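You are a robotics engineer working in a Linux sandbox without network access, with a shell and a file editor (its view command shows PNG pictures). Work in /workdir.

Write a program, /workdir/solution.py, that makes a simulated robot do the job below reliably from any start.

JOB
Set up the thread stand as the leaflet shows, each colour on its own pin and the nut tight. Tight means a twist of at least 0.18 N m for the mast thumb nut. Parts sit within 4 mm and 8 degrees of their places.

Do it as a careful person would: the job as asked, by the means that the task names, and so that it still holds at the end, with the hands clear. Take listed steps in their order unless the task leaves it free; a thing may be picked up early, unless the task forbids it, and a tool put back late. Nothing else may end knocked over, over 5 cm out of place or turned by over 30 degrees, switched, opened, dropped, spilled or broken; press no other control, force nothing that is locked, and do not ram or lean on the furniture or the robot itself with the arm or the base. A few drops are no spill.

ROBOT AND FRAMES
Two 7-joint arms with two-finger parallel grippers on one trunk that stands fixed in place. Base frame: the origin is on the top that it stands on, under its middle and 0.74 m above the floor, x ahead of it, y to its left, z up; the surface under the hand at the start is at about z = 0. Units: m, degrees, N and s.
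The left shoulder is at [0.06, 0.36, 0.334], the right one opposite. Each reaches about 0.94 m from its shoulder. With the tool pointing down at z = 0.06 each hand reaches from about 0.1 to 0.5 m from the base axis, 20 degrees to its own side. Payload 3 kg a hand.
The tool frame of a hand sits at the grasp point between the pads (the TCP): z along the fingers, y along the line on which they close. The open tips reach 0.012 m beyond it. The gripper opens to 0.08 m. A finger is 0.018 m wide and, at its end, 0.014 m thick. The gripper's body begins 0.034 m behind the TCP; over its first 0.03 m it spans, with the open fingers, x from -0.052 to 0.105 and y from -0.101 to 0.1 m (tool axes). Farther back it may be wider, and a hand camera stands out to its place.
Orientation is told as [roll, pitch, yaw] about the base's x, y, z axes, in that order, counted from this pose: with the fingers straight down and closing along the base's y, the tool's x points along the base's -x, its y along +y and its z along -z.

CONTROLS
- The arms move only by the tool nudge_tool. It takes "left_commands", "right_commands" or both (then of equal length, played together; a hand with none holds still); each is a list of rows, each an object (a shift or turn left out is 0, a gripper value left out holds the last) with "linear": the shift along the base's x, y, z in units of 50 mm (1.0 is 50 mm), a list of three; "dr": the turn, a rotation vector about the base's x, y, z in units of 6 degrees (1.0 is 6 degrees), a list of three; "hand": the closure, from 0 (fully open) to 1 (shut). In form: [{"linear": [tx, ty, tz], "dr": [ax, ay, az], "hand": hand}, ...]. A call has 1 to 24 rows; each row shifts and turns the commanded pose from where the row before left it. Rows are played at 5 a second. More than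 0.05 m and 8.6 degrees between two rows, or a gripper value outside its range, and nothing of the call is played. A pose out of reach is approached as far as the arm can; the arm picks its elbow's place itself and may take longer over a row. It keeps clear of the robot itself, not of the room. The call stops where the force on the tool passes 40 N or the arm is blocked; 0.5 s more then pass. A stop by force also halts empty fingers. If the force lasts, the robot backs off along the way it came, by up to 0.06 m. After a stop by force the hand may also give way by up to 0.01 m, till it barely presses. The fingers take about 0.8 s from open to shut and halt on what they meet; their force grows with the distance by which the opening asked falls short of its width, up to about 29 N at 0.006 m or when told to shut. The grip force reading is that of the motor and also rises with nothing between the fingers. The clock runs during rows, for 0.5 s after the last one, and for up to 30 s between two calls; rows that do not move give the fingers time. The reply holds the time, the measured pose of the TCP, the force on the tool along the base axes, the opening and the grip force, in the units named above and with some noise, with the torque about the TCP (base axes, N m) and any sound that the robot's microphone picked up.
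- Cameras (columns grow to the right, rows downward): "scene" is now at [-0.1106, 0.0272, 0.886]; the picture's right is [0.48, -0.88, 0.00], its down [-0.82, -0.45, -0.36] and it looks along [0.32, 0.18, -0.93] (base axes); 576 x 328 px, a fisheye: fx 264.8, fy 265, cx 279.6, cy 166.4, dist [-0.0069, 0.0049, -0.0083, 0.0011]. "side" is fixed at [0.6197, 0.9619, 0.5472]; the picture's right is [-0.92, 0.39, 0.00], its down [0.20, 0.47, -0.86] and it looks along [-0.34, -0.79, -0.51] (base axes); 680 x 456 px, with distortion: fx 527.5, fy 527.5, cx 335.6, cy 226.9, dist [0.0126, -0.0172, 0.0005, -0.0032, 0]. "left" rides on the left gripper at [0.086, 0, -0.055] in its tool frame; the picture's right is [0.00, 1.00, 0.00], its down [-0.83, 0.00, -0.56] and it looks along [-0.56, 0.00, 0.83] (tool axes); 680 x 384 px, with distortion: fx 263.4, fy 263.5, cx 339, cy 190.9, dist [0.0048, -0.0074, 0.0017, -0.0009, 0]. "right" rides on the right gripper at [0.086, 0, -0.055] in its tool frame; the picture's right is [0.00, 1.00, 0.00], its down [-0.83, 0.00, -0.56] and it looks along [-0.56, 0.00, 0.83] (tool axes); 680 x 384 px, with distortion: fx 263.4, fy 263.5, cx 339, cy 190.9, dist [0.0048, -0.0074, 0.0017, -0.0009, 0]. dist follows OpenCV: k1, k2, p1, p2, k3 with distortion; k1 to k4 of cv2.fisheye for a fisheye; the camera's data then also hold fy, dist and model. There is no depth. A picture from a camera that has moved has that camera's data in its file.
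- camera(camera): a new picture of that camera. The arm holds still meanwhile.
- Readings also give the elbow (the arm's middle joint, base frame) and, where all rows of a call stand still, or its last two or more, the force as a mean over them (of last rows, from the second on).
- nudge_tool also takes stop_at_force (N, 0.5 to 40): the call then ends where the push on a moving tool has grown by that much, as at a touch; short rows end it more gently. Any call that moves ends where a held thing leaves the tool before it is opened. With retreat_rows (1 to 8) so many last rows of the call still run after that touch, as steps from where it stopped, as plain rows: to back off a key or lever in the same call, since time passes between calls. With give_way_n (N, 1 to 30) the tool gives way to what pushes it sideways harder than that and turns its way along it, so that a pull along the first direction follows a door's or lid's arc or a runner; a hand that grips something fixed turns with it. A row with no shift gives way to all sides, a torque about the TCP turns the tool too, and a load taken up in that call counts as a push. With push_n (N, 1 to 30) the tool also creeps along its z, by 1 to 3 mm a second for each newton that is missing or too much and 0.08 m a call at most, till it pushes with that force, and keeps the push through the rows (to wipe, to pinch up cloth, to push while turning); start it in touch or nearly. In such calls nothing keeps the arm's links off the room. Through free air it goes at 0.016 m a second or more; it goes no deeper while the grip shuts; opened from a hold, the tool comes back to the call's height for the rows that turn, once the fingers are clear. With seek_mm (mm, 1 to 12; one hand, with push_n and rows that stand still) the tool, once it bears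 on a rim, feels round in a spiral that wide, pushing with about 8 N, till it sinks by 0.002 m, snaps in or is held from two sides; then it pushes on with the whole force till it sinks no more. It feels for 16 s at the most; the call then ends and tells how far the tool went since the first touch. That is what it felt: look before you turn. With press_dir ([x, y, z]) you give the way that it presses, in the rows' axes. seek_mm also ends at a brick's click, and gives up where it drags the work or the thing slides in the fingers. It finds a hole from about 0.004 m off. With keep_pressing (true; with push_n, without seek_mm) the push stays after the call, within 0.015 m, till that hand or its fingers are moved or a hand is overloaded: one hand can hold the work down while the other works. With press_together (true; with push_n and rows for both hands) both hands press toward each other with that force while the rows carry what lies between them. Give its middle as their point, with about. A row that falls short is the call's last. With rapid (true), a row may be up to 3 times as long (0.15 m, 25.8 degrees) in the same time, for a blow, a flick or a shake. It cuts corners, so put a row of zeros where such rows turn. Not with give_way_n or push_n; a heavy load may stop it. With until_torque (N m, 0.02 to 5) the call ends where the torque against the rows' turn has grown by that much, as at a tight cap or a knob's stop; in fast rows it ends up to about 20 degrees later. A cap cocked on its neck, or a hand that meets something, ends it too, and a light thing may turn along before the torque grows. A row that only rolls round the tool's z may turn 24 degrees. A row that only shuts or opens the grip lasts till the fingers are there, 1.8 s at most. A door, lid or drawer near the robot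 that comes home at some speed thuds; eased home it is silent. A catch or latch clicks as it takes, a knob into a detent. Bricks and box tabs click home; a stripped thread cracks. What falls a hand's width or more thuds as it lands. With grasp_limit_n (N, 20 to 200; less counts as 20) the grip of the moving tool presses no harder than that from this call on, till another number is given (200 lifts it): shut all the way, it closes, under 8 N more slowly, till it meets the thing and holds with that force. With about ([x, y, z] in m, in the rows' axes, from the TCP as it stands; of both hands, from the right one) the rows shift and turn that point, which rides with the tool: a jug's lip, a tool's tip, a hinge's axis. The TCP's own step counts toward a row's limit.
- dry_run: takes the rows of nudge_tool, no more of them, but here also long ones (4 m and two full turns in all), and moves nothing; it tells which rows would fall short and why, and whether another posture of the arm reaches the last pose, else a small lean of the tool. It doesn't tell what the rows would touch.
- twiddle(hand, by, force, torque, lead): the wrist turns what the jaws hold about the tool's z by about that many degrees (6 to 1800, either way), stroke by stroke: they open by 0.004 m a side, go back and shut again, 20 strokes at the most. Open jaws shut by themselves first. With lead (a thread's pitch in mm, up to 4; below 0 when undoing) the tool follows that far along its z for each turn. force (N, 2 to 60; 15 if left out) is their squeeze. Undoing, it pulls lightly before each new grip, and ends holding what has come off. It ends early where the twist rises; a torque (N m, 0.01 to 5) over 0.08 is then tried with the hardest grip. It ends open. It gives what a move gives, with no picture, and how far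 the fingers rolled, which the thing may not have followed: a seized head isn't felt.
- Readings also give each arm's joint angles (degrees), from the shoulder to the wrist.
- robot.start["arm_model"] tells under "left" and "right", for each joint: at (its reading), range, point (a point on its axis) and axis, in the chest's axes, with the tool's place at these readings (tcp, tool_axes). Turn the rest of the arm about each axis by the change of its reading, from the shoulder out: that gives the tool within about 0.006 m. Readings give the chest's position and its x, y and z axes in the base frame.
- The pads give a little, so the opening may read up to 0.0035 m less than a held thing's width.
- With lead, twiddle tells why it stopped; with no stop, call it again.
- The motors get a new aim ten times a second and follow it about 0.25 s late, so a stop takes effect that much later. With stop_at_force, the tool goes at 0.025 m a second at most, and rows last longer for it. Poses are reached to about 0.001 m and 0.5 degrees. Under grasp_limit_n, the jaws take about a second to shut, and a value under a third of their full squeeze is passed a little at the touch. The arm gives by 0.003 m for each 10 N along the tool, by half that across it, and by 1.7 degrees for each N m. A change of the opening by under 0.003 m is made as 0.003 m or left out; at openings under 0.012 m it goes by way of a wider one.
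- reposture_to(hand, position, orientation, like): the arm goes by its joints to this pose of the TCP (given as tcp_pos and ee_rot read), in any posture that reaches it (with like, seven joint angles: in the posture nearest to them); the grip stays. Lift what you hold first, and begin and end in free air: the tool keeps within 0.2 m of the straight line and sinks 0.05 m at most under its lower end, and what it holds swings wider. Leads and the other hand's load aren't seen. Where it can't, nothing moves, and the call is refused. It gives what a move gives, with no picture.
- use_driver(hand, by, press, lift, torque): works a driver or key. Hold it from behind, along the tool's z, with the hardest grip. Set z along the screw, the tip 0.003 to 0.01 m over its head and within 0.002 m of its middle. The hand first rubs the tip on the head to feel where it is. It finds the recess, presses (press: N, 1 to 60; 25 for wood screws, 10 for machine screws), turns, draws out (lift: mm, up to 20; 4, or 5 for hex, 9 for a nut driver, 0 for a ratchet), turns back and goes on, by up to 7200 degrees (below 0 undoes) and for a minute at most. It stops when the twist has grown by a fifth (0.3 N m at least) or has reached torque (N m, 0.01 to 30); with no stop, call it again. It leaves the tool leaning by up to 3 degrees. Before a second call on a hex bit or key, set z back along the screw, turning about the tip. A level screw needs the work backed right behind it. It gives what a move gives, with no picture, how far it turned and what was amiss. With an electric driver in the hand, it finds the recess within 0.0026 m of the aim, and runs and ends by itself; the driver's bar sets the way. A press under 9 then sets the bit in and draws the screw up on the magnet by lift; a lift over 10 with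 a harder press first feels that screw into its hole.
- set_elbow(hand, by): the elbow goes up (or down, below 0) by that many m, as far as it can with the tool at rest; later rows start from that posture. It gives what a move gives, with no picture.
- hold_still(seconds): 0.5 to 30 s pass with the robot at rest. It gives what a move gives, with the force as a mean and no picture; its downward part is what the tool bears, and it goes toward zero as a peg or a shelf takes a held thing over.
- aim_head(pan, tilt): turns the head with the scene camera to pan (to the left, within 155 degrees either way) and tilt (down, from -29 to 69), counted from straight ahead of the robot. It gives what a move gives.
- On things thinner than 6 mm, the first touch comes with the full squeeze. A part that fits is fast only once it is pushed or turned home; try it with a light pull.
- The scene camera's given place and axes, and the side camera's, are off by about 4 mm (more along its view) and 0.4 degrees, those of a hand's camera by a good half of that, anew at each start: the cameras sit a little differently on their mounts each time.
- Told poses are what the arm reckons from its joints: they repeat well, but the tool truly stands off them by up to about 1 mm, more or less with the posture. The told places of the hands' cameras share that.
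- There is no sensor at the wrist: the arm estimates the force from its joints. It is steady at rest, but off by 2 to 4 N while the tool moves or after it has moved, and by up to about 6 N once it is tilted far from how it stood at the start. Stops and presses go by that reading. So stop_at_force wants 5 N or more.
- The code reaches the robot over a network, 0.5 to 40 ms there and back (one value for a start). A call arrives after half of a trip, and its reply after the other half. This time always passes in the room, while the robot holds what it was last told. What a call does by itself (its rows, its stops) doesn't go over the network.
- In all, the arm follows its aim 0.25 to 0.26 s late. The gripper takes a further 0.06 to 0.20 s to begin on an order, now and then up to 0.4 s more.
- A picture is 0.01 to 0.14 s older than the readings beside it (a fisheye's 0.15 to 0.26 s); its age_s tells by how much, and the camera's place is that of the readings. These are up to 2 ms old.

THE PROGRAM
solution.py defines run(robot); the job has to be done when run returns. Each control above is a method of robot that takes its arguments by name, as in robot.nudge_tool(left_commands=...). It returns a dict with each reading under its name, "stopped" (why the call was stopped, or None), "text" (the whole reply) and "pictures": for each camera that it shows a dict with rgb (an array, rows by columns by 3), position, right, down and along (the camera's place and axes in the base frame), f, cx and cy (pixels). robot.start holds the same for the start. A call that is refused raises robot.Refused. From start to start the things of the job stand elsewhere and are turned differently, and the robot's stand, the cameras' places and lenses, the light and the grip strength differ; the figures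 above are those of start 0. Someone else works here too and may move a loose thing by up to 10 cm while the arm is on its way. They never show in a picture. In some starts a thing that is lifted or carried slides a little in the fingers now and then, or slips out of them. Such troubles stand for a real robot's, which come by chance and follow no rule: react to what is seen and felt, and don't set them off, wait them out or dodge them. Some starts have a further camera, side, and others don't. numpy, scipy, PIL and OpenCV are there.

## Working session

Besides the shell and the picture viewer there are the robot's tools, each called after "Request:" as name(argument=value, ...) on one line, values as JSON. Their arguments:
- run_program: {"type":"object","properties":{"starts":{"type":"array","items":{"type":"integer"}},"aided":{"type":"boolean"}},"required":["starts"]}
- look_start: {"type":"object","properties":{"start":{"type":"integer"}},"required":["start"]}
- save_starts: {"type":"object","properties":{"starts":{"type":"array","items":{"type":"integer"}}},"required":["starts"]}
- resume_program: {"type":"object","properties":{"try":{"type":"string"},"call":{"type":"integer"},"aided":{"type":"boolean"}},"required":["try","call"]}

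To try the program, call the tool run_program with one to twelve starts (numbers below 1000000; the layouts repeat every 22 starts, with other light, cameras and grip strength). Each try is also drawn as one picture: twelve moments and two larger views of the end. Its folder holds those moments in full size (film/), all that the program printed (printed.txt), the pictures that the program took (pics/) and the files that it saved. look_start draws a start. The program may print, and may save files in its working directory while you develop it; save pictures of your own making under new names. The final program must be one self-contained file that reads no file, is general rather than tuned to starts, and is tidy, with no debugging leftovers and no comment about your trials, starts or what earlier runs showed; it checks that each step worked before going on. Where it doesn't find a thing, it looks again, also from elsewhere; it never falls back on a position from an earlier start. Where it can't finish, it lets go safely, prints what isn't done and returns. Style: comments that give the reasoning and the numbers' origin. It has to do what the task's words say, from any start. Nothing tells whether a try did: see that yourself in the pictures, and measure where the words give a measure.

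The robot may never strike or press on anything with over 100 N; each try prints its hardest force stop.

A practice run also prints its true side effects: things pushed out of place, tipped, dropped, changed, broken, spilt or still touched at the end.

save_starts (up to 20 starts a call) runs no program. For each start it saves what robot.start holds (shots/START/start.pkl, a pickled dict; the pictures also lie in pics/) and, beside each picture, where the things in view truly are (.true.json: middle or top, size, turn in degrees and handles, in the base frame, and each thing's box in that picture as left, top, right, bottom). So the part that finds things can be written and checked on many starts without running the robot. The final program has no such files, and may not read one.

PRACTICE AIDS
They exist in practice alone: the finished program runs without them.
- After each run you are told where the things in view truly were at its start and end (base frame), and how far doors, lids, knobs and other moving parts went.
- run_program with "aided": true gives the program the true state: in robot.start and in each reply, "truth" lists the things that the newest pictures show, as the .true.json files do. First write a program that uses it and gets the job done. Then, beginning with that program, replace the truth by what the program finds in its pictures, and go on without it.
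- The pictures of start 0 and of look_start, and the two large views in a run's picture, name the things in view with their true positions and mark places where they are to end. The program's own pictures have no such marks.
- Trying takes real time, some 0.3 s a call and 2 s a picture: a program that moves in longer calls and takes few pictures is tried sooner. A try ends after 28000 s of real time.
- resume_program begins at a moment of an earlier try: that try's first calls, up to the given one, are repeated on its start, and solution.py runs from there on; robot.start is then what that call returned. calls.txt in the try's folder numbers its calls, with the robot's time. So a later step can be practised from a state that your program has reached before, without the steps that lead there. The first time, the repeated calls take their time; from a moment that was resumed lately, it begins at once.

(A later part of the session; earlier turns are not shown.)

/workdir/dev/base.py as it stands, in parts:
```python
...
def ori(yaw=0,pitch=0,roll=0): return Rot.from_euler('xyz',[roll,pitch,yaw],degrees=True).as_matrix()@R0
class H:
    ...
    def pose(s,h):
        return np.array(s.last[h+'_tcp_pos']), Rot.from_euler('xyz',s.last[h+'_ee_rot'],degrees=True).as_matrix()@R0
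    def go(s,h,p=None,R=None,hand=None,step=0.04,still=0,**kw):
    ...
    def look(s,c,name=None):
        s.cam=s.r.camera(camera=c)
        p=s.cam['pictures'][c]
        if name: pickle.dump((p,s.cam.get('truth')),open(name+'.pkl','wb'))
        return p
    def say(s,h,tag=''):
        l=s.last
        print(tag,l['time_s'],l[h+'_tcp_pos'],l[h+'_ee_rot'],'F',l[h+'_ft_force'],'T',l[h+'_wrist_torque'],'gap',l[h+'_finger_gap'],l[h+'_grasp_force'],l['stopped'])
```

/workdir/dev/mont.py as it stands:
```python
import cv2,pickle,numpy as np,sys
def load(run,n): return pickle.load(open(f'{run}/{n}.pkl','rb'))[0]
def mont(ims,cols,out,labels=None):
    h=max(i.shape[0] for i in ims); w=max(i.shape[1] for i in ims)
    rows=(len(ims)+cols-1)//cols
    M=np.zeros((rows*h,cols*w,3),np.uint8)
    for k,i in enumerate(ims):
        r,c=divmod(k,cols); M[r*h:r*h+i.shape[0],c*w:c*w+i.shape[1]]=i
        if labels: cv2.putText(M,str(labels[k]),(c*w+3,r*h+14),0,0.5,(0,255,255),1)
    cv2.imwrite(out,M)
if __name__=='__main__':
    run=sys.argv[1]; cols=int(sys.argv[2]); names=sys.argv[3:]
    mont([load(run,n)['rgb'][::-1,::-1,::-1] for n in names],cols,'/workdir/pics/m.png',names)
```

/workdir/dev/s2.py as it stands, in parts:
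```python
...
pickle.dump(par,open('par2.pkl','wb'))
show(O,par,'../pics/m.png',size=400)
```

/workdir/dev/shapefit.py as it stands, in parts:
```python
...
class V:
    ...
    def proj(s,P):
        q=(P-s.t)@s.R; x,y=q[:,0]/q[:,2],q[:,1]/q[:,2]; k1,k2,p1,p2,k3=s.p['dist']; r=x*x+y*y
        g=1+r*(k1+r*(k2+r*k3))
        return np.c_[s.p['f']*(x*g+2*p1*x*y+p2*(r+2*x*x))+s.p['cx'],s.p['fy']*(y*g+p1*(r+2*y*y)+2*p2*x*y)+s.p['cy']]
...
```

View /workdir/runs/007_start40/film.png

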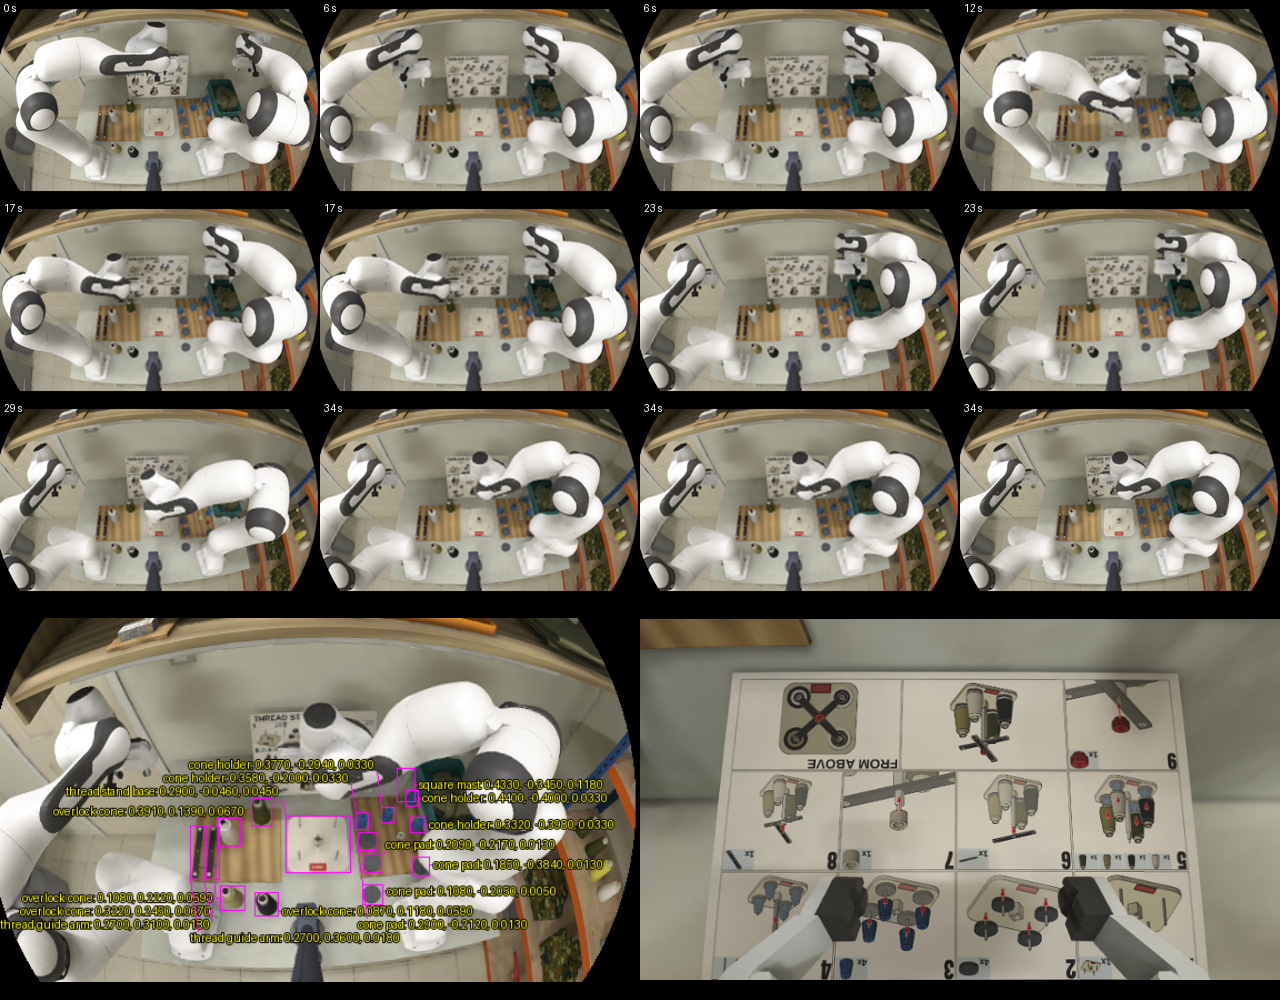

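```bash
cd /workdir; cat dev/base.py > solution.py; cat >> solution.py <<'E'
def run(robot):
    h=H(robot); log=[]
    def rec(tag): log.append((tag,{k:v for k,v in h.last.items() if k not in('pictures',)}))
    def rp(a,p,e,like=None):
        t=h.last['time_s']
        try:
            h.last=robot.reposture_to(hand=a,position=p,orientation=e,**({'like':like} if like else {})); rec('rp'+a)
            print('RP',a,p,e,round(h.last['time_s']-t,1),h.last[a+'_joint angles'],h.last[a+'_tcp_pos'],h.last[a+'_ee_rot'],h.last['stopped'])
        except robot.Refused as ex: print('REFUSED',a,p,e,ex)
    rec('start')
    h.go('left',[0.40,0.25,0.3],ori());rec('left')
    rp('right',[0.40,-0.36,0.3],[0,0,0],[0,-30,0,140,0,70,0])
    rp('left',[0.40,0.3,0.3],[0,0,0],[0,-30,0,140,0,70,0])
    for p,y,pi in [([0.35,0.0,0.28],0,0),([0.35,0.0,0.28],90,0),([0.35,0.0,0.28],150,0),([0.35,0.0,0.28],-60,0),([0.25,-0.1,0.28],0,0),([0.45,-0.45,0.28],0,0),([0.35,-0.45,0.28],0,30),([0.3,-0.2,0.28],0,0),([0.45,-0.1,0.28],0,-20),([0.40,-0.36,0.3],0,0)]:
        h.go('right',p,ori(y,pi)); rec('right'); print(p,y,pi,h.last['right_joint angles'],h.last['right_elbow'])
    rp('right',[0.40,-0.36,0.3],[0,0,0],[-50,-30,50,140,0,70,0])
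    for i in range(3):
        h.go('right',[0.40,-0.36,0.3-0.02*(i%2)],ori(),still=10); rec('right'); print(h.last['right_joint angles'])
    rp('right',[0.40,-0.36,0.3],[0,0,0],[0,-30,0,140,0,70,0])
    for i,(p,y,pi) in enumerate([([0.42,-0.2,0.33],0,-70),([0.45,-0.2,0.48],0,-70),([0.40,-0.3,0.3],-60,-50),([0.40,-0.2,0.4],-60,-50),([0.36,-0.38,0.25],-60,-10),([0.3,-0.15,0.25],150,-30),([0.3,0,0.25],150,-30)]):
        h.go('right',p,ori(y,pi),still=1); rec('right'); h.look('right',f'w{i}')
    pickle.dump(log,open('log.pkl','wb'))
E
python3 - <<'E'
import pickle,numpy as np
for s in range(0,22,3):
    d=pickle.load(open(f'/workdir/shots/{s}/start.pkl','rb')); print(d['left_joint angles'],d['right_joint angles'])
E
```

```text
[5.9, -33.1, 0.9, 149.4, 0.5, 63.8, 6.6] [22.2, 6.4, 4.8, 117.7, -0.6, 55.9, 27.4]
[35.3, 21.1, 4.6, 89.6, -1.8, 69.4, 40.3] [-21.4, -29.8, 0.0, 150.8, 0.1, 59.1, -21.5]
[32.7, -1.1, 5.2, 121.1, 0.1, 59.9, 37.9] [-2.5, -18.8, 0.8, 139.5, 0.3, 59.3, -2.0]
[3.8, -7.9, 1.5, 137.5, 0.3, 50.4, 5.2] [12.1, -3.6, 5.8, 126.2, 0.3, 57.4, 17.5]
[38.0, 15.3, -14.1, 103.5, 4.2, 61.8, 22.3] [2.8, -30.5, -1.1, 144.2, -0.7, 66.4, 2.2]
[-2.8, -7.9, 0.4, 131.8, 0.1, 56.1, -2.5] [20.5, -2.0, 5.7, 119.1, 0.2, 62.9, 26.0]
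[65.2, 20.0, -29.1, 95.8, 10.4, 66.8, 33.4] [-0.6, -44.1, -1.1, 159.8, -1.0, 64.4, -1.1]
[34.5, 7.0, 3.5, 105.7, -0.5, 67.4, 38.0] [-19.6, -20.5, 0.5, 141.3, 0.1, 59.1, -19.3]
```

Request:
run_program(starts=[40])

```text
start 40: the program ran to its end; ended at 42 s after 33 calls; force stops 1, the hardest at 40 N; side effects: none; picture: runs/008_start40/film.png
truly, at the start (base frame, m): thread stand base middle [0.29, -0.046, 0.045], turned -92.0 degrees; cone pad middle [0.108, -0.205, 0.005], turned 56.0 degrees; cone holder middle [0.358, -0.2, 0.033], turned 5.0 degrees; overlock cone middle [0.391, 0.139, 0.067], turned 166.0 degrees; cone pad middle [0.209, -0.217, 0.013], turned -70.0 degrees; cone holder middle [0.377, -0.294, 0.033], turned -30.0 degrees; overlock cone middle [0.108, 0.222, 0.059], turned 152.0 degrees; cone pad middle [0.185, -0.384, 0.013], turned -144.0 degrees; cone holder middle [0.332, -0.398, 0.033], turned 33.0 degrees; overlock cone middle [0.087, 0.118, 0.059], turned -94.0 degrees; cone pad middle [0.29, -0.212, 0.013], turned -90.0 degrees; cone holder middle [0.44, -0.4, 0.033], turned 126.0 degrees; overlock cone middle [0.322, 0.245, 0.067], turned 173.0 degrees; square mast middle [0.433, -0.345, 0.118], turned -90.0 degrees; thread guide arm middle [0.27, 0.31, 0.018], turned 0.0 degrees; thread guide arm middle [0.27, 0.36, 0.018], turned 0.0 degrees
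truly, at the end (base frame, m): thread stand base middle [0.29, -0.046, 0.045], turned -92.0 degrees; cone pad middle [0.108, -0.205, 0.005], turned 56.0 degrees; cone holder middle [0.358, -0.2, 0.033], turned 5.0 degrees; overlock cone middle [0.391, 0.139, 0.067], turned 166.0 degrees; cone pad middle [0.209, -0.217, 0.013], turned -70.0 degrees; cone holder middle [0.377, -0.294, 0.033], turned -30.0 degrees; overlock cone middle [0.108, 0.222, 0.059], turned 152.0 degrees; cone pad middle [0.185, -0.384, 0.013], turned -144.0 degrees; cone holder middle [0.332, -0.398, 0.033], turned 33.0 degrees; overlock cone middle [0.087, 0.118, 0.059], turned -94.0 degrees; cone pad middle [0.29, -0.212, 0.013], turned -90.0 degrees; cone holder middle [0.44, -0.4, 0.033], turned 126.0 degrees; overlock cone middle [0.322, 0.245, 0.067], turned 173.0 degrees; square mast middle [0.433, -0.345, 0.118], turned -90.0 degrees; thread guide arm middle [0.27, 0.31, 0.018], turned 0.0 degrees; thread guide arm middle [0.27, 0.36, 0.018], turned 0.0 degrees
RP right [0.4, -0.36, 0.3] [0, 0, 0] 1.2 [-15.9, -37.1, 15.7, 157.3, 10.7, 59.3, -8.6] [0.3998, -0.3599, 0.2998] [-0.2, 0.1, -0.2] None
RP left [0.4, 0.3, 0.3] [0, 0, 0] 1.7 [-5.9, -36.0, 15.5, 156.7, 10.8, 58.5, 1.1] [0.4001, 0.3002, 0.3001] [-0.2, -0.3, -0.1] None
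[0.35, 0.0, 0.28] 0 0 [-5.8, -18.9, 55.5, 138.3, 19.2, 54.5, 36.8] [0.0089, -0.286, 0.6481]
[0.35, 0.0, 0.28] 90 0 [10.3, -14.3, 39.9, 139.1, 12.1, 52.3, -48.6] [0.034, -0.3109, 0.656]
[0.35, 0.0, 0.28] 150 0 [18.5, -12.7, 32.1, 138.8, 8.4, 52.4, -105.3] [0.0449, -0.3188, 0.6581]
[0.35, 0.0, 0.28] -60 0 [136.0, -54.8, -74.3, 134.7, -54.1, 75.4, -209.0] [0.2921, -0.4729, 0.5339]
[0.25, -0.1, 0.28] 0 0 [148.0, -98.6, -65.1, 137.8, -77.0, 113.1, -208.5] [0.3691, -0.465, 0.3209]
[0.45, -0.45, 0.28] 0 0 [147.8, -98.6, -65.1, 138.1, -76.8, 113.1, -208.4] [0.3692, -0.4659, 0.3209]
[0.35, -0.45, 0.28] 0 30 [147.4, -98.6, -65.0, 138.4, -76.7, 113.2, -208.5] [0.368, -0.4679, 0.321]
[0.3, -0.2, 0.28] 0 0 [147.3, -98.6, -64.9, 138.6, -76.5, 113.2, -208.9] [0.368, -0.4689, 0.321]
[0.45, -0.1, 0.28] 0 -20 [147.3, -98.6, -64.9, 138.6, -76.5, 113.2, -208.9] [0.368, -0.4689, 0.321]
[0.4, -0.36, 0.3] 0 0 [146.9, -98.7, -64.8, 138.9, -76.3, 113.2, -209.0] [0.367, -0.4713, 0.3211]
RP right [0.4, -0.36, 0.3] [0, 0, 0] 2.6 [101.1, -70.7, -44.8, 137.7, -39.7, 93.9, -171.6] [0.3605, -0.1803, 0.4397] [-4.2, 7.5, -116.2] stopped (right hand): the force on the tool passed its limit at 40 N (the readings are from after the stop); the commanded pose is now the measured one
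[112.4, -98.5, -47.6, 140.2, -56.2, 118.1, -208.7]
[112.4, -98.5, -47.5, 140.3, -56.1, 118.1, -208.7]
[112.6, -98.2, -47.5, 140.1, -56.0, 118.4, -209.0]
RP right [0.4, -0.36, 0.3] [0, 0, 0] 1.7 [101.2, -93.2, -42.1, 141.9, -50.4, 113.6, -190.6] [0.36, -0.2827, 0.419] [0.9, 6.3, -96.5] stopped (right hand): the arm was blocked; the commanded pose is now the measured one
```

```bash
cd /workdir; head -c 1500 runs/008*/printed.txt;  python3 dev/mont.py runs/008_start40 2 w0 w1 w2 w3 w5 w6
```

```text
RP right [0.4, -0.36, 0.3] [0, 0, 0] 1.2 [-15.9, -37.1, 15.7, 157.3, 10.7, 59.3, -8.6] [0.3998, -0.3599, 0.2998] [-0.2, 0.1, -0.2] None
RP left [0.4, 0.3, 0.3] [0, 0, 0] 1.7 [-5.9, -36.0, 15.5, 156.7, 10.8, 58.5, 1.1] [0.4001, 0.3002, 0.3001] [-0.2, -0.3, -0.1] None
[0.35, 0.0, 0.28] 0 0 [-5.8, -18.9, 55.5, 138.3, 19.2, 54.5, 36.8] [0.0089, -0.286, 0.6481]
[0.35, 0.0, 0.28] 90 0 [10.3, -14.3, 39.9, 139.1, 12.1, 52.3, -48.6] [0.034, -0.3109, 0.656]
[0.35, 0.0, 0.28] 150 0 [18.5, -12.7, 32.1, 138.8, 8.4, 52.4, -105.3] [0.0449, -0.3188, 0.6581]
[0.35, 0.0, 0.28] -60 0 [136.0, -54.8, -74.3, 134.7, -54.1, 75.4, -209.0] [0.2921, -0.4729, 0.5339]
[0.25, -0.1, 0.28] 0 0 [148.0, -98.6, -65.1, 137.8, -77.0, 113.1, -208.5] [0.3691, -0.465, 0.3209]
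[0.45, -0.45, 0.28] 0 0 [147.8, -98.6, -65.1, 138.1, -76.8, 113.1, -208.4] [0.3692, -0.4659, 0.3209]
[0.35, -0.45, 0.28] 0 30 [147.4, -98.6, -65.0, 138.4, -76.7, 113.2, -208.5] [0.368, -0.4679, 0.321]
[0.3, -0.2, 0.28] 0 0 [147.3, -98.6, -64.9, 138.6, -76.5, 113.2, -208.9] [0.368, -0.4689, 0.321]
[0.45, -0.1, 0.28] 0 -20 [147.3, -98.6, -64.9, 138.6, -76.5, 113.2, -208.9] [0.368, -0.4689, 0.321]
[0.4, -0.36, 0.3] 0 0 [146.9, -98.7, -64.8, 138.9, -76.3, 113.2, -209.0] [0.367, -0.4713, 0.3211]
RP right [0.4, -0.36, 0.3] [0, 0, 0] 2.6 [101.1, -70.7, -44.8, 137.7, -39.7, 93.9, -171.6] [0.3605, -0.1803, 0.4397] [-4.2, 7.5, -116.2] stopped (right hand): the force on the tool passed its limit at 40 N (the readings are from after the stop); the command
```

View /workdir/pics/m.png

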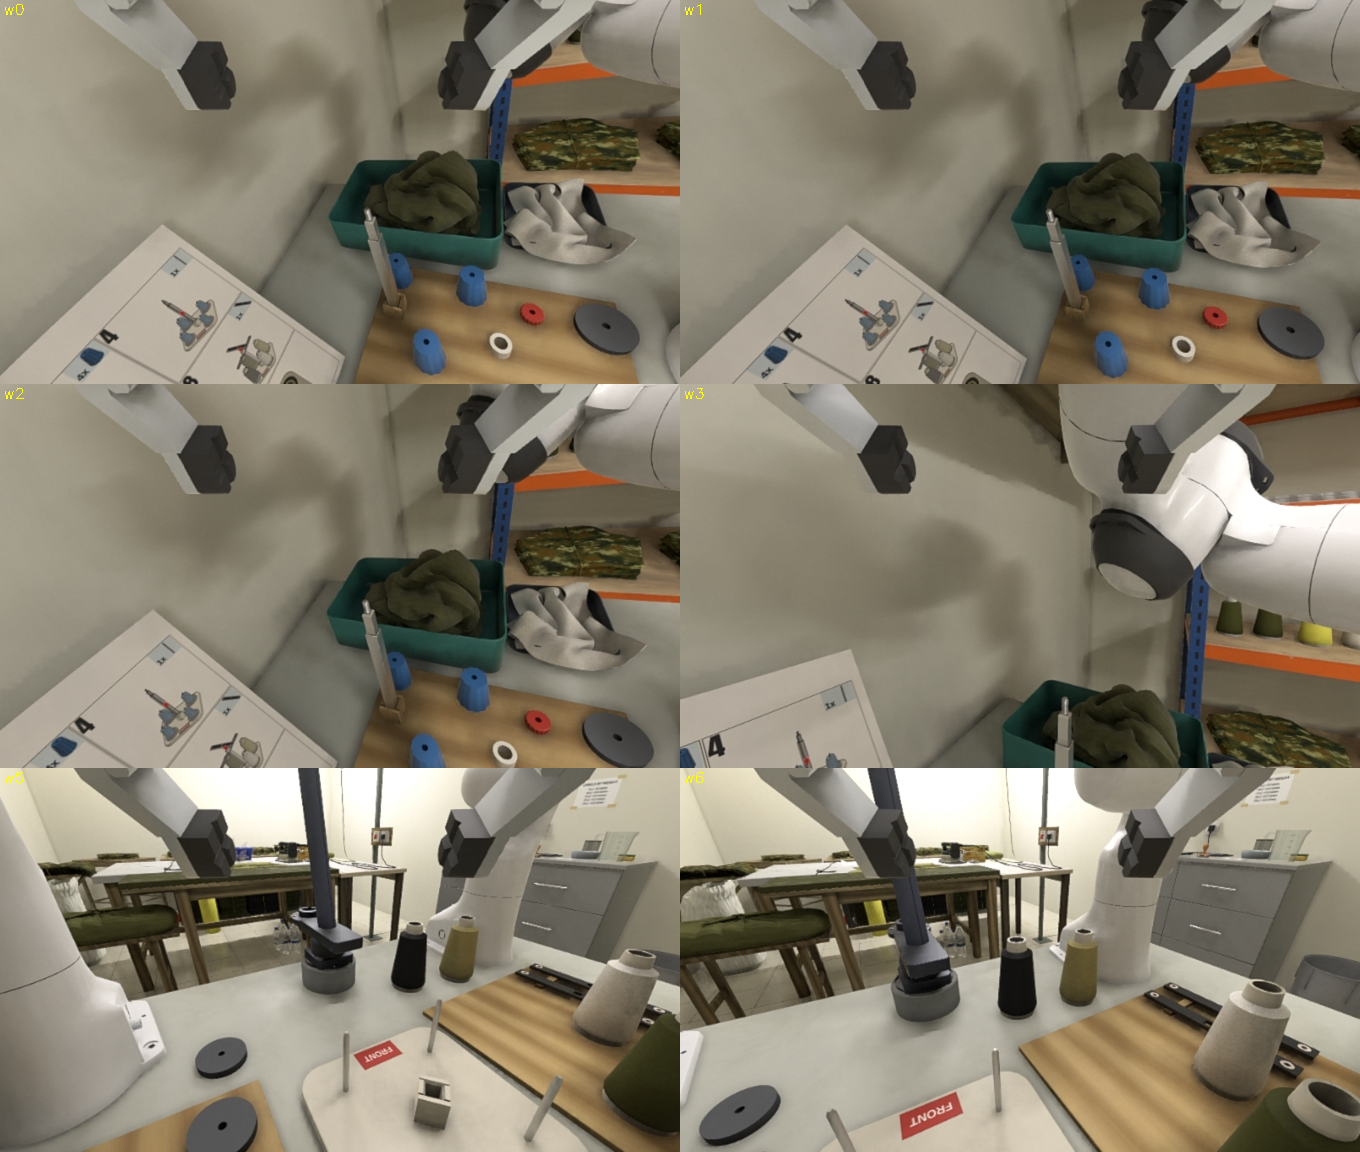

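```bash
cd /workdir
cat > dev/kin.py <<'E'
import numpy as np,pickle
from scipy.spatial.transform import Rotation as Rot
R0=np.diag([-1.,1,-1])
def rotm(v):
    t=np.linalg.norm(v)
    if t<1e-12: return np.eye(3)
    k=v/t;K=np.array([[0,-k[2],k[1]],[k[2],0,-k[0]],[-k[1],k[0],0]]);return np.eye(3)+np.sin(t)*K+(1-np.cos(t))*K@K
class Kin:
    def __init__(s,st,h):
        m=st['arm_model'][h];c=np.array(st['chest position'])
        s.q0=np.radians(m['at']);s.P=np.array(m['point'])+c;s.A=np.array(m['axis']);s.A/=np.linalg.norm(s.A,axis=1)[:,None]
        s.tcp=np.array(m['tcp'])+c;s.R=np.array(m['tool_axes']).T;s.lim=np.radians(m['range'])
    def fk(s,q):
        R=np.eye(3);t=np.zeros(3);P=[];A=[]
        for i in range(7):
            P.append(R@s.P[i]+t);A.append(R@s.A[i]);r=rotm(s.A[i]*(q[i]-s.q0[i]));t=t+R@(s.P[i]-r@s.P[i]);R=R@r
        return R@s.tcp+t,R@s.R,np.array(P),np.array(A)
    def track(s,q,p,R,n=40,W=np.ones(7),k=0,rest=None):
        p0,Ra,_,_=s.fk(q);rv=Rot.from_matrix(R@Ra.T).as_rotvec()
        for f in np.r_[np.linspace(0,1,n+1)[1:],1,1]:
            x,Rx,P,A=s.fk(q);J=np.r_[np.cross(A,x-P).T,A.T]
            e=np.r_[p0+f*(p-p0)-x,Rot.from_matrix(rotm(rv*f)@Ra@Rx.T).as_rotvec()]
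            Ji=W[:,None]*J.T@np.linalg.inv(J*W@J.T+1e-6*np.eye(6));q=q+Ji@e
        return q
if __name__=='__main__':
    st=pickle.load(open('../shots/18/start.pkl','rb'));log=pickle.load(open('../runs/008_start40/log.pkl','rb'))
    np.set_printoptions(precision=1,suppress=True,linewidth=150)
    for (t0,a),(t1,b) in zip(log[:7],log[1:7]):
        h='left' if 'left' in t1 else 'right';K=Kin(st,h)
        q=np.radians(a[h+'_joint angles']);R=Rot.from_euler('xyz',b[h+'_ee_rot'],degrees=True).as_matrix()@R0
        print(t1,np.degrees(q),'->',np.array(b[h+'_joint angles']),'emul',np.degrees(K.track(q,np.array(b[h+'_tcp_pos']),R)),'fkerr',(K.fk(np.radians(b[h+'_joint angles']))[0]-b[h+'_tcp_pos'])*1000)
    for t,b in log:
        if b['stopped']: print(t,b['stopped'][:150],b['right_joint angles'],Kin(st,'right').fk(np.radians(b['right_joint angles']))[2][[3,5,6]].round(3)*1000)
    for h in('left','right'):
        K=Kin(st,h);x,R,P,A=K.fk(np.zeros(7));print(h,x*1000,R,P*1000,A,sep='\n')
E
cd dev; python3 kin.py | cut -c1-260 | head -75; cd ..; python3 - <<'E'
import sys; sys.path.insert(0,'dev')
from mont import *
mont([cv2.resize(cv2.imread(f'shots/{s}/pics/000_scene.png')[:200],None,fx=1.5,fy=1.5) for s in (1,18,10,19)],2,'pics/m.png')
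E
```

```text
left [ 40.   -4.5   8.2 121.5   0.7  63.   47.8] -> [ 27.3 -32.6  -9.1 155.   -5.6  57.3  22.6] emul [ 27.4 -32.6  -9.3 155.   -5.7  57.3  22.6] fkerr [-0.2 -0.6  0.4]
rpright [-26.6 -28.    0.  140.2   0.   67.8 -26.7] -> [-15.9 -37.1  15.7 157.3  10.7  59.3  -8.6] emul [-15.5 -36.9  15.4 157.3  10.4  59.2  -8.3] fkerr [-0.5 -0.2  0.3]
rpleft [ 27.2 -32.5  -9.  154.9  -5.7  57.4  22.8] -> [ -5.9 -36.   15.5 156.7  10.8  58.5   1.1] emul [ 23.5 -35.7 -13.4 156.8  -9.   58.2  17.2] fkerr [-0.1 -0.1 -0.1]
right [-15.9 -37.   15.5 157.2  10.8  59.3  -8.9] -> [ -5.8 -18.9  55.5 138.3  19.2  54.5  36.8] emul [ -5.9 -18.8  55.5 138.2  19.1  54.5  36.9] fkerr [-0.7  0.1  0.2]
right [ -5.8 -18.9  55.5 138.3  19.2  54.5  36.8] -> [ 10.3 -14.3  39.9 139.1  12.1  52.3 -48.6] emul [  8.6 -14.6  41.5 139.   12.7  52.4 -49.1] fkerr [-0.6  0.1 -0. ]
right [ 10.3 -14.3  39.9 139.1  12.1  52.3 -48.6] -> [  18.5  -12.7   32.1  138.8    8.4   52.4 -105.3] emul [  17.5  -12.8   33.1  138.9    8.8   52.3 -105.5] fkerr [ 0.4 -0.2  0.8]
rpright stopped (right hand): the force on the tool passed its limit at 40 N (the readings are from after the stop); the commanded pose is now the measured on [101.1, -70.7, -44.8, 137.7, -39.7, 93.9, -171.6] [[ 171. -623.  494.]
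 [ 335. -294.  632.]
 [ 361. -195.  539.]]
rpright stopped (right hand): the arm was blocked; the commanded pose is now the measured one [101.2, -93.2, -42.1, 141.9, -50.4, 113.6, -190.6] [[ 176. -662.  378.]
 [ 328. -389.  615.]
 [ 357. -294.  519.]]
left
[ -28.4  359.9 1241.1]
[[ 1. -0. -0.]
 [ 0.  1.  0.]
 [ 0. -0.  1.]]
[[  59.8  359.9  334.1]
 [  59.8  359.9  334.1]
 [  59.7  359.9  650.2]
 [ 142.3  359.9  650.1]
 [  59.7  359.9 1034.1]
 [  59.7  359.9 1034.1]
 [ -28.3  359.9 1141.1]]
[[ 0.  0. -1.]
 [ 0.  1.  0.]
 [ 0. -0. -1.]
 [ 0.  1. -0.]
 [ 0. -0. -1.]
 [-0.  1. -0.]
 [ 0. -0. -1.]]
right
[ -28.1 -360.1 1241. ]
[[ 1. -0.  0.]
 [ 0.  1.  0.]
 [-0. -0.  1.]]
[[  59.8 -360.1  334.1]
 [  59.8 -360.1  334.1]
 [  59.8 -360.1  650.1]
 [ 142.3 -360.1  650.1]
 [  59.9 -360.1 1034.1]
 [  59.9 -360.1 1034.1]
 [ -28.  -360.1 1141. ]]
[[ 0.  0.  1.]
 [-0.  1.  0.]
 [-0. -0.  1.]
 [-0.  1. -0.]
 [ 0.  0.  1.]
 [-0.  1. -0.]
 [ 0.  0.  1.]]
```

View /workdir/pics/m.png

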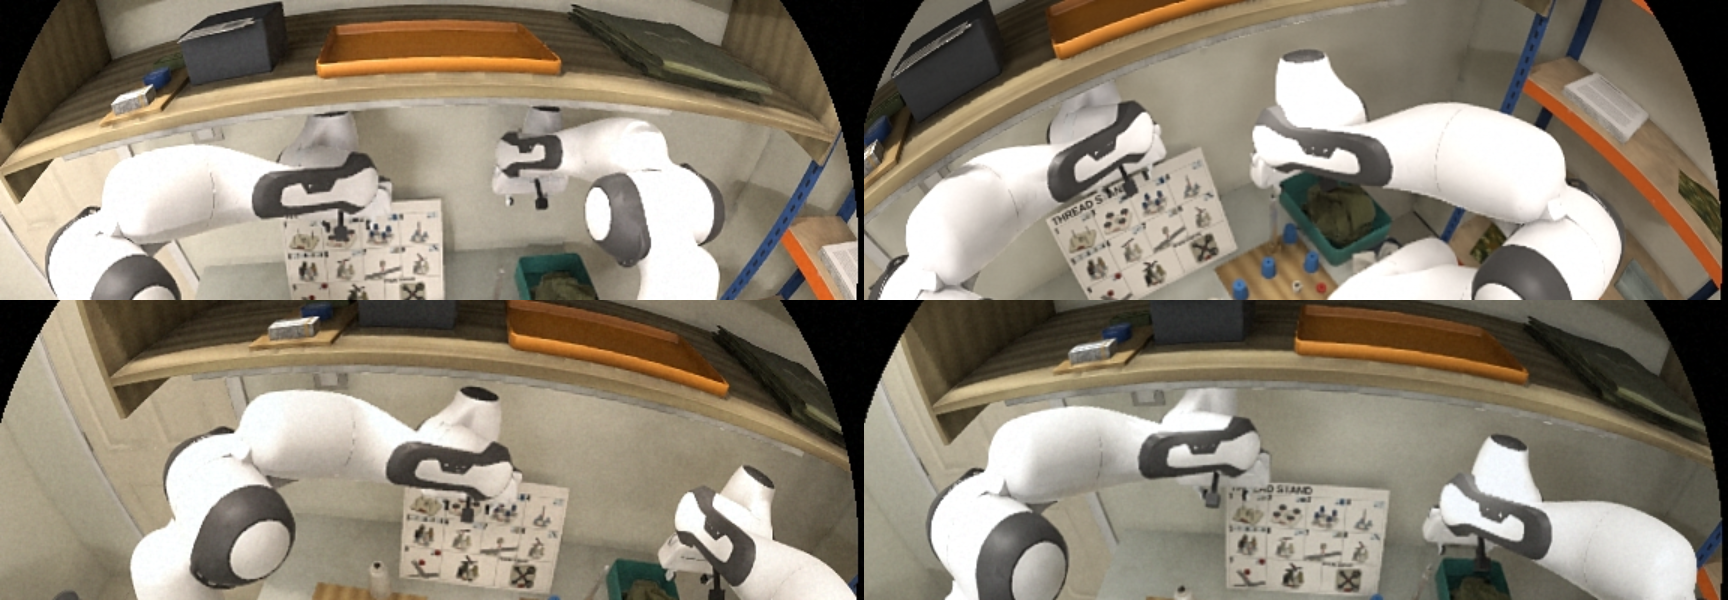

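```bash
cd /workdir
cd dev; cat > room.py <<'E'
from kin import *
from shapefit import *
np.set_printoptions(precision=0,suppress=True,linewidth=150)
def ray(s,u,v):
    p=pickle.load(open(f'../shots/{s}/start.pkl','rb'))['pictures']['scene'];K=np.array([[p['f'],0,p['cx']],[0,p['fy'],p['cy']],[0,0,1]])
    x=cv2.fisheye.undistortPoints(np.array([[[u/1.5,v/1.5]]]),K,p['dist'])[0,0];d=np.c_[p['right'],p['down'],p['along']]@np.r_[x,1]
    m={1:(483,-245),10:(483,-345),19:(483,-295),18:(433,-345)}[s]
    return p['position']-np.r_[m,0]*1e-3,d/np.linalg.norm(d)
def tri(rs):
    A=sum(np.eye(3)-np.outer(d,d) for o,d in rs);b=sum((np.eye(3)-np.outer(d,d))@o for o,d in rs);x=np.linalg.solve(A,b)
    return x*1000,[round(np.linalg.norm(np.cross(x-o,d))*1000) for o,d in rs]
print('tray (rel mast)',tri([ray(1,317,72),ray(10,508,40),ray(19,433,52),ray(18,191,57)]))
print('corner',tri([ray(1,2,178),ray(10,112,82),ray(19,71,110)]))
for s,u,v in[(1,440,75),(1,440,97),(1,440,105)]:
    o,d=ray(s,u,v);print([(o+d*(x-o[0])/d[0])*1000 for x in(0,0.03,0.06,.1)])
def ori(yaw=0,pitch=0): return Rot.from_euler('xyz',[0,pitch,yaw],degrees=True).as_matrix()@R0
def camp(c,pi=34.2): R=ori(0,pi);return np.array(c)-R@[0.086,0,-0.055],R
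st=pickle.load(open('../shots/18/start.pkl','rb'));K=Kin(st,'right');q=K.q0
for p,R in[([K.tcp[0],K.tcp[1],.36],ori()),camp([.3,-.36,.46]),camp([.382,-.348,.37])]: q=K.track(q,np.array(p),R)
print(np.degrees(q),K.fk(q)[2][[3,5,6]]*1000)
st=pickle.load(open('../shots/36/start.pkl','rb'));K=Kin(st,'left');q=K.q0;print(K.tcp*1000,np.degrees(q))
for p,R in[([.55,K.tcp[1],.36],ori()),camp([.454,-.071,.415],5)]: q=K.track(q,np.array(p),R)
print(np.degrees(q),K.fk(q)[2][[3,5,6]]*1000)
# top views at fixed heights, mast-relative grid
ims=[]
for r,n,m,z in[('006_start24','R1',(483,-345),.085),('006_start24','R0',(483,-345),.085),('006_start24','R0',(483,-345),0.0),('006_start22','R0',(483,-145),0.0)]:
    v=V(load('../runs/'+r,n),'R');X,Y=np.meshgrid(np.arange(250,-450,-1.5),np.arange(200,-450,-1.5),indexing='ij')
    uv=v.proj(np.c_[X.ravel()+m[0],Y.ravel()+m[1],np.full(X.size,z*1000)]*1e-3).reshape(*X.shape,2).astype(np.float32)
    im=cv2.remap(v.p['rgb'][...,::-1].copy(),uv[...,0],uv[...,1],cv2.INTER_LINEAR)
    for g in range(-400,300,100):
        im[int((250-g)/1.5),::3]=(0,255,255);cv2.putText(im,str(g),(0,int((250-g)/1.5)),0,.4,(0,255,255))
        if g<200: im[::3,int((200-g)/1.5)]=(0,255,255);cv2.putText(im,str(g),(int((200-g)/1.5),460),0,.4,(0,255,255))
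    ims.append(im)
mont(ims,4,'../pics/m.png')
E
python3 room.py
```

```text
tray (rel mast) (array([-103.,  322.,  739.]), [3, 1, 7, 5])
corner (array([-138.,  931.,  714.]), [5, 5, 8])
[array([  0., 159., 687.]), array([ 30., 155., 675.]), array([ 60., 151., 663.]), array([100., 145., 647.])]
[array([  0., 158., 650.]), array([ 30., 154., 636.]), array([ 60., 149., 622.]), array([100., 144., 603.])]
[array([  0., 158., 635.]), array([ 30., 153., 621.]), array([ 60., 149., 606.]), array([100., 143., 586.])]
[  1.  -6.   1. 132.   1.  88.   1.] [[ 107. -358.  657.]
 [ 466. -350.  497.]
 [ 478. -348.  359.]]
[553. -89. 276.] [ 12.  28.  36.  94. -18.  64.  53.]
[  9.  22.  39.  90. -10.  76.  49.] [[228. 281. 602.]
 [495.  -5. 564.]
 [544. -71. 452.]]
```

View /workdir/pics/m.png

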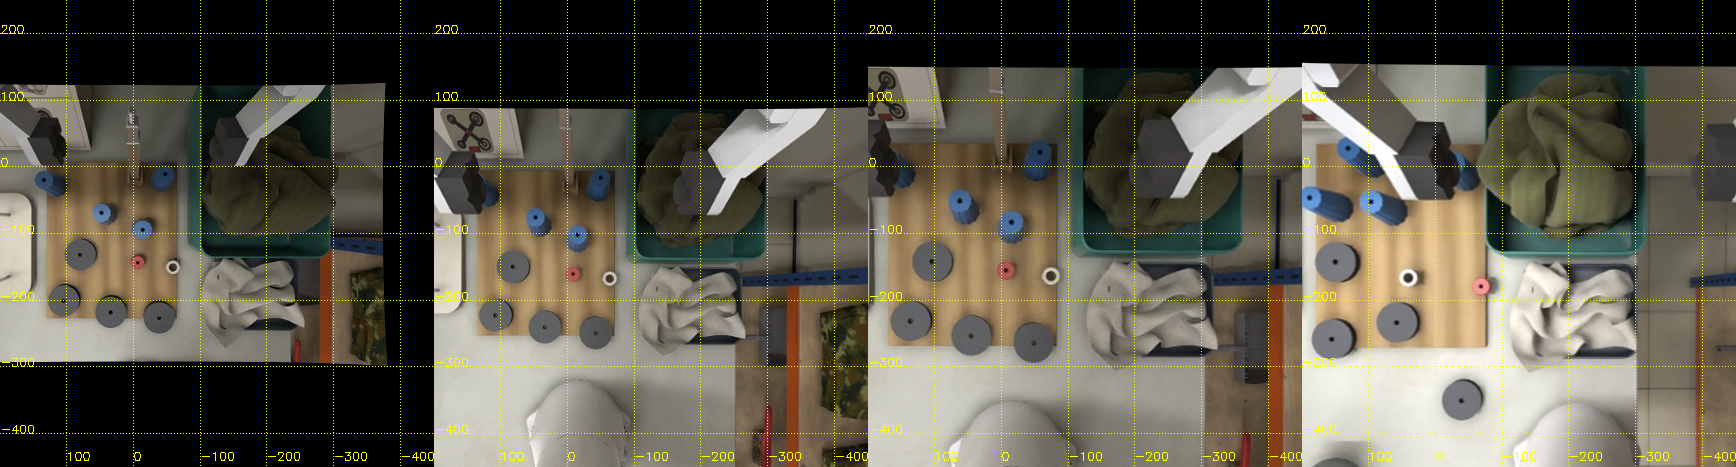

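```bash
cd /workdir
(cat dev/base.py; sed -n '4,/^if __name__/p' dev/kin.py | grep -v '^if __name__') > solution.py; cat >> solution.py <<'E'
def run(robot):
    h=H(robot); K=Kin(robot.start,'right')
    def rp(a,q):
        t=h.last['time_s'];p,R,_,_=K.fk(q)
        h.last=robot.reposture_to(hand=a,position=list(p),orientation=list(Rot.from_matrix(R@R0).as_euler('xyz',degrees=True)),like=list(np.degrees(q)))
        print('RP',np.degrees(q).round(1),round(h.last['time_s']-t,1),h.last[a+'_joint angles'],h.last['stopped'])
    h.go('left',[0.35,0.5,0.25],ori())
    h.go('right',[0.38,-0.1,0.28],ori())
    for seed in([70,-20,-30,140,0,60,30],[-10,-20,50,140,0,60,30],[40,-20,0,140,0,60,40]):
        rp('right',K.track(np.radians(seed),np.array([0.38,-0.1,0.28]),ori()))
    b=np.array([0.3492,0.1536,0]);Rb=Rot.from_euler('z',1.43,degrees=True).as_matrix()
    pin=lambda sx,sy:b+Rb@[sx*.058,sy*.058,0]
    Z=lambda p,z:[p[0],p[1],z]
    def grip(a,c): h.go(a,hand=c,still=5) if 0 else setattr(h,'last',robot.nudge_tool(**{a+'_commands':[{'hand':c},{},{}]}))
    def pick(a,p,z,yaw,top,name,op=0,up=None):
        h.go(a,Z(p,top),ori(yaw),hand=op); h.go(a,Z(p,z+0.04),ori(yaw),still=1); h.look(a,name+'_pre')
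        h.go(a,Z(p,z),ori(yaw),stop_at_force=8); h.say(a,name+' down'); grip(a,1); h.say(a,name+' grip')
        h.go(a,Z(p,up or top),ori(yaw),step=.02,still=1); h.say(a,name+' up'); h.look(a,name+'_held')
    def put(a,p,z0,z1,yaw,top,name,op=0,f=8):
        h.go(a,Z(p,top),ori(yaw)); h.go(a,Z(p,z0),ori(yaw),still=1); h.go(a,Z(p,z0),ori(yaw),still=1); h.say(a,name+' over'); h.look(a,name+'_over')
        h.go(a,Z(p,z1),ori(yaw),step=.004,stop_at_force=f); h.say(a,name+' in'); h.look(a,name+'_in')
        grip(a,op); h.say(a,name+' open'); print([l for l in h.last['text'].split('\n') if 'sound' in l or 'heard' in l])
        h.go(a,Z(h.pose(a)[0],top),ori(yaw),still=1); h.look(a,name+'_after')
    r='right'
    pick(r,[.2539,-.0999],.0205,0,.15,'pad1'); put(r,pin(-1,-1),.107,.062,0,.15,'pad1')
    pick(r,[.3411,-.0121],.0205,0,.15,'pad2'); put(r,pin(-1,1),.107,.062,90,.16,'pad2')
    pick(r,[.421,-.0102],.046,90,.16,'hol1'); put(r,pin(-1,-1),.135,.058,0,.16,'hol1',.4)
    pick(r,[.4161,-.0902],.046,0,.16,'hol2'); put(r,pin(-1,1),.135,.058,90,.16,'hol2',.4)
    h.go(r,[.35,0,.27],ori()); pick(r,[.4842,-.1454],.198,0,.27,'mast',.5,.30); put(r,b,.245,.198,46.4,.30,'mast',.5,12)
    h.go(r,[.35,-.25,.28],ori())
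    l='left'
    pick(l,[.252,.338],.105,90,.2,'con1'); put(l,pin(-1,1),.2,.10,-43.6,.2,'con1')
    h.go(l,[.33,.3,.2],ori()); h.go(l,[.33,.5,.2],ori())
    pick(l,[.321,.522],.0215,-4,.15,'arm1',.55,.27); put(l,b+[-.001,0,0],.245,.2,46.4-90,.27,'arm1',.55)
    h.go(l,[.35,.5,.27],ori())
    pick(r,[.318,-.121],.022,0,.15,'spa',.4,.27); put(r,b,.252,.204,46.4,.27,'spa',.4)
    h.go(r,[.35,-.25,.28],ori())
    pick(l,[.324,.572],.0215,-4,.15,'arm2',.55,.27); put(l,b+[-.001,0,0],.245,.212,46.4,.27,'arm2',.55)
    h.go(l,[.35,.5,.27],ori())
    pick(r,[.306,-.2232],.0215,90,.15,'nut',.4,.27)
    h.go(r,Z(b,.27),ori(46.4)); h.go(r,Z(b,.255),ori(46.4),still=1); h.look(r,'nut_over')
    h.go(r,Z(b,.235),ori(46.4),step=.003,stop_at_force=6); h.say(r,'nut on'); h.look(r,'nut_in')
    for i in range(4):
        h.last=robot.twiddle(hand=r,by=1800,lead=1.0,torque=0.25); h.say(r,'tw'); print([l for l in h.last['text'].split('\n') if not l.startswith(('left','right_','chest','head','time'))])
    h.go(r,Z(b,.28),hand=0.3,still=1); h.look(r,'end')
E
```

```text
(no output)
```

Request:
run_program(starts=[0], aided=true)

```text
start 0: the program ran to its end; ended at 236 s after 176 calls; force stops 1, the hardest at 118 N; side effects: none; picture: runs/009_start0/film.png
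truly, at the start (base frame, m): thread stand base middle [0.348, 0.154, 0.045], turned -89.0 degrees; cone pad middle [0.229, -0.007, 0.013], turned 28.0 degrees; cone holder middle [0.42, -0.01, 0.033], turned -90.0 degrees; overlock cone middle [0.345, 0.332, 0.067], turned -94.0 degrees; cone pad middle [0.253, -0.1, 0.013], turned -90.0 degrees; cone holder middle [0.415, -0.09, 0.033], turned -90.0 degrees; overlock cone middle [0.296, 0.424, 0.067], turned 9.0 degrees; cone pad middle [0.138, -0.19, 0.005], turned -128.0 degrees; cone holder middle [0.466, -0.197, 0.033], turned -143.0 degrees; overlock cone middle [0.252, 0.338, 0.067], turned -94.0 degrees; cone pad middle [0.34, -0.012, 0.013], turned -90.0 degrees; cone holder middle [0.485, -0.06, 0.033], turned -90.0 degrees; overlock cone middle [0.403, 0.424, 0.067], turned -72.0 degrees; square mast middle [0.483, -0.145, 0.118], turned -90.0 degrees; thread guide arm middle [0.321, 0.522, 0.018], turned -4.0 degrees; thread guide arm middle [0.324, 0.572, 0.018], turned -4.0 degrees
truly, at the end (base frame, m): thread stand base middle [0.348, 0.154, 0.045], turned -89.0 degrees; cone pad middle [0.23, -0.006, 0.013], turned 27.0 degrees; cone holder middle [0.292, 0.095, 0.049], turned 179.0 degrees; overlock cone middle [0.345, 0.332, 0.067], turned -94.0 degrees; cone pad middle [0.292, 0.095, 0.019], turned -90.0 degrees; cone holder middle [0.288, 0.211, 0.039], turned 0.0 degrees; overlock cone middle [0.296, 0.424, 0.067], turned 9.0 degrees; cone pad middle [0.138, -0.19, 0.005], turned -128.0 degrees; cone holder middle [0.466, -0.196, 0.033], turned -144.0 degrees; overlock cone middle [0.252, 0.338, 0.067], turned -94.0 degrees; cone pad middle [0.315, -0.062, 0.013], turned -90.0 degrees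; cone holder middle [0.486, -0.06, 0.033], turned -90.0 degrees; overlock cone middle [0.403, 0.424, 0.067], turned -72.0 degrees; square mast middle [0.348, 0.154, 0.124], turned -43.0 degrees; thread guide arm middle [0.321, 0.522, 0.018], turned -4.0 degrees; thread guide arm middle [0.348, 0.154, 0.211], turned 49.0 degrees
6] T [-0.19, -0.15, -0.02] gap 0.0195 28.5 None
STOP stopped in row 9 (left hand): the force on the tool changed by as much as was asked; the commanded pose now lies on the row's line, as far along as the tool got
arm2 in 186.7 [0.3491, 0.1534, 0.2205] [-0.2, 0.2, 46.1] F [0.1, -0.7, 1.0] T [0.18, -0.16, 0.05] gap 0.0195 28.6 stopped in row 9 (left hand): the force on the tool changed by as much as was asked; the commanded pose now lies on the row's line, as far along as the tool got
arm2 open 188.1 [0.349, 0.1534, 0.2205] [-0.2, 0.2, 46.1] F [0.3, -0.9, 0.0] T [0.17, -0.14, 0.04] gap 0.0355 0.0 None
[]
nut down 198.5 [0.3051, -0.2235, 0.0215] [0.0, 0.0, 89.9] F [-1.2, 0.5, 0.7] T [-0.19, -0.37, 0.08] gap 0.0477 0.1 None
nut grip 200.0 [0.3051, -0.2235, 0.0215] [0.0, 0.0, 89.8] F [-1.2, 0.4, 0.7] T [-0.17, -0.36, 0.08] gap 0.0253 28.8 None
nut up 203.3 [0.3068, -0.2235, 0.2697] [-0.2, -0.1, 90.4] F [-1.1, -1.3, -0.4] T [0.0, -0.3, -0.04] gap 0.0253 28.8 None
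STOP stopped in row 4 (right hand): the force on the tool changed by as much as was asked; the commanded pose now lies on the row's line, as far along as the tool got
nut on 208.2 [0.3496, 0.1535, 0.2482] [-0.2, 0.0, 46.0] F [-1.4, -0.5, -0.1] T [-0.02, -0.26, 0.04] gap 0.0253 28.7 stopped in row 4 (right hand): the force on the tool changed by as much as was asked; the commanded pose now lies on the row's line, as far along as the tool got
tw 228.8 [0.3498, 0.1535, 0.2471] [-0.1, 0.2, -133.8] F [-1.5, -0.2, -0.5] T [-0.01, -0.25, 0.12] gap 0.0 5.3 the grip shut on nothing
['heard: thud', 'stops so far: 1, the hardest at 118 N', 'fingers rolled: 0.0', 'strokes: 0', 'stopped: the grip shut on nothing']
tw 230.8 [0.3498, 0.1535, 0.2471] [-0.1, 0.2, -133.8] F [-1.4, -0.2, -0.4] T [-0.01, -0.23, 0.12] gap 0.0 5.8 the jaws are shut, and hold nothing
['stops so far: 1, the hardest at 118 N', 'fingers rolled: 0.0', 'strokes: 0', 'stopped: the jaws are shut, and hold nothing']
tw 232.9 [0.3498, 0.1535, 0.2471] [-0.1, 0.2, -133.8] F [-1.2, 0.1, -0.5] T [-0.04, -0.23, 0.11] gap 0.0 5.1 the jaws are shut, and hold nothing
['stops so far: 1, the hardest at 118 N', 'fingers rolled: 0.0', 'strokes: 0', 'stopped: the jaws are shut, and hold nothing']
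tw 234.9 [0.3498, 0.1535, 0.2471] [-0.1, 0.2, -133.8] F [-1.3, -0.2, -0.5] T [0.0, -0.23, 0.11] gap 0.0 5.7 the jaws are shut, and hold nothing
['stops so far: 1, the hardest at 118 N', 'fingers rolled: 0.0', 'strokes: 0', 'stopped: the jaws are shut, and hold nothing']
```

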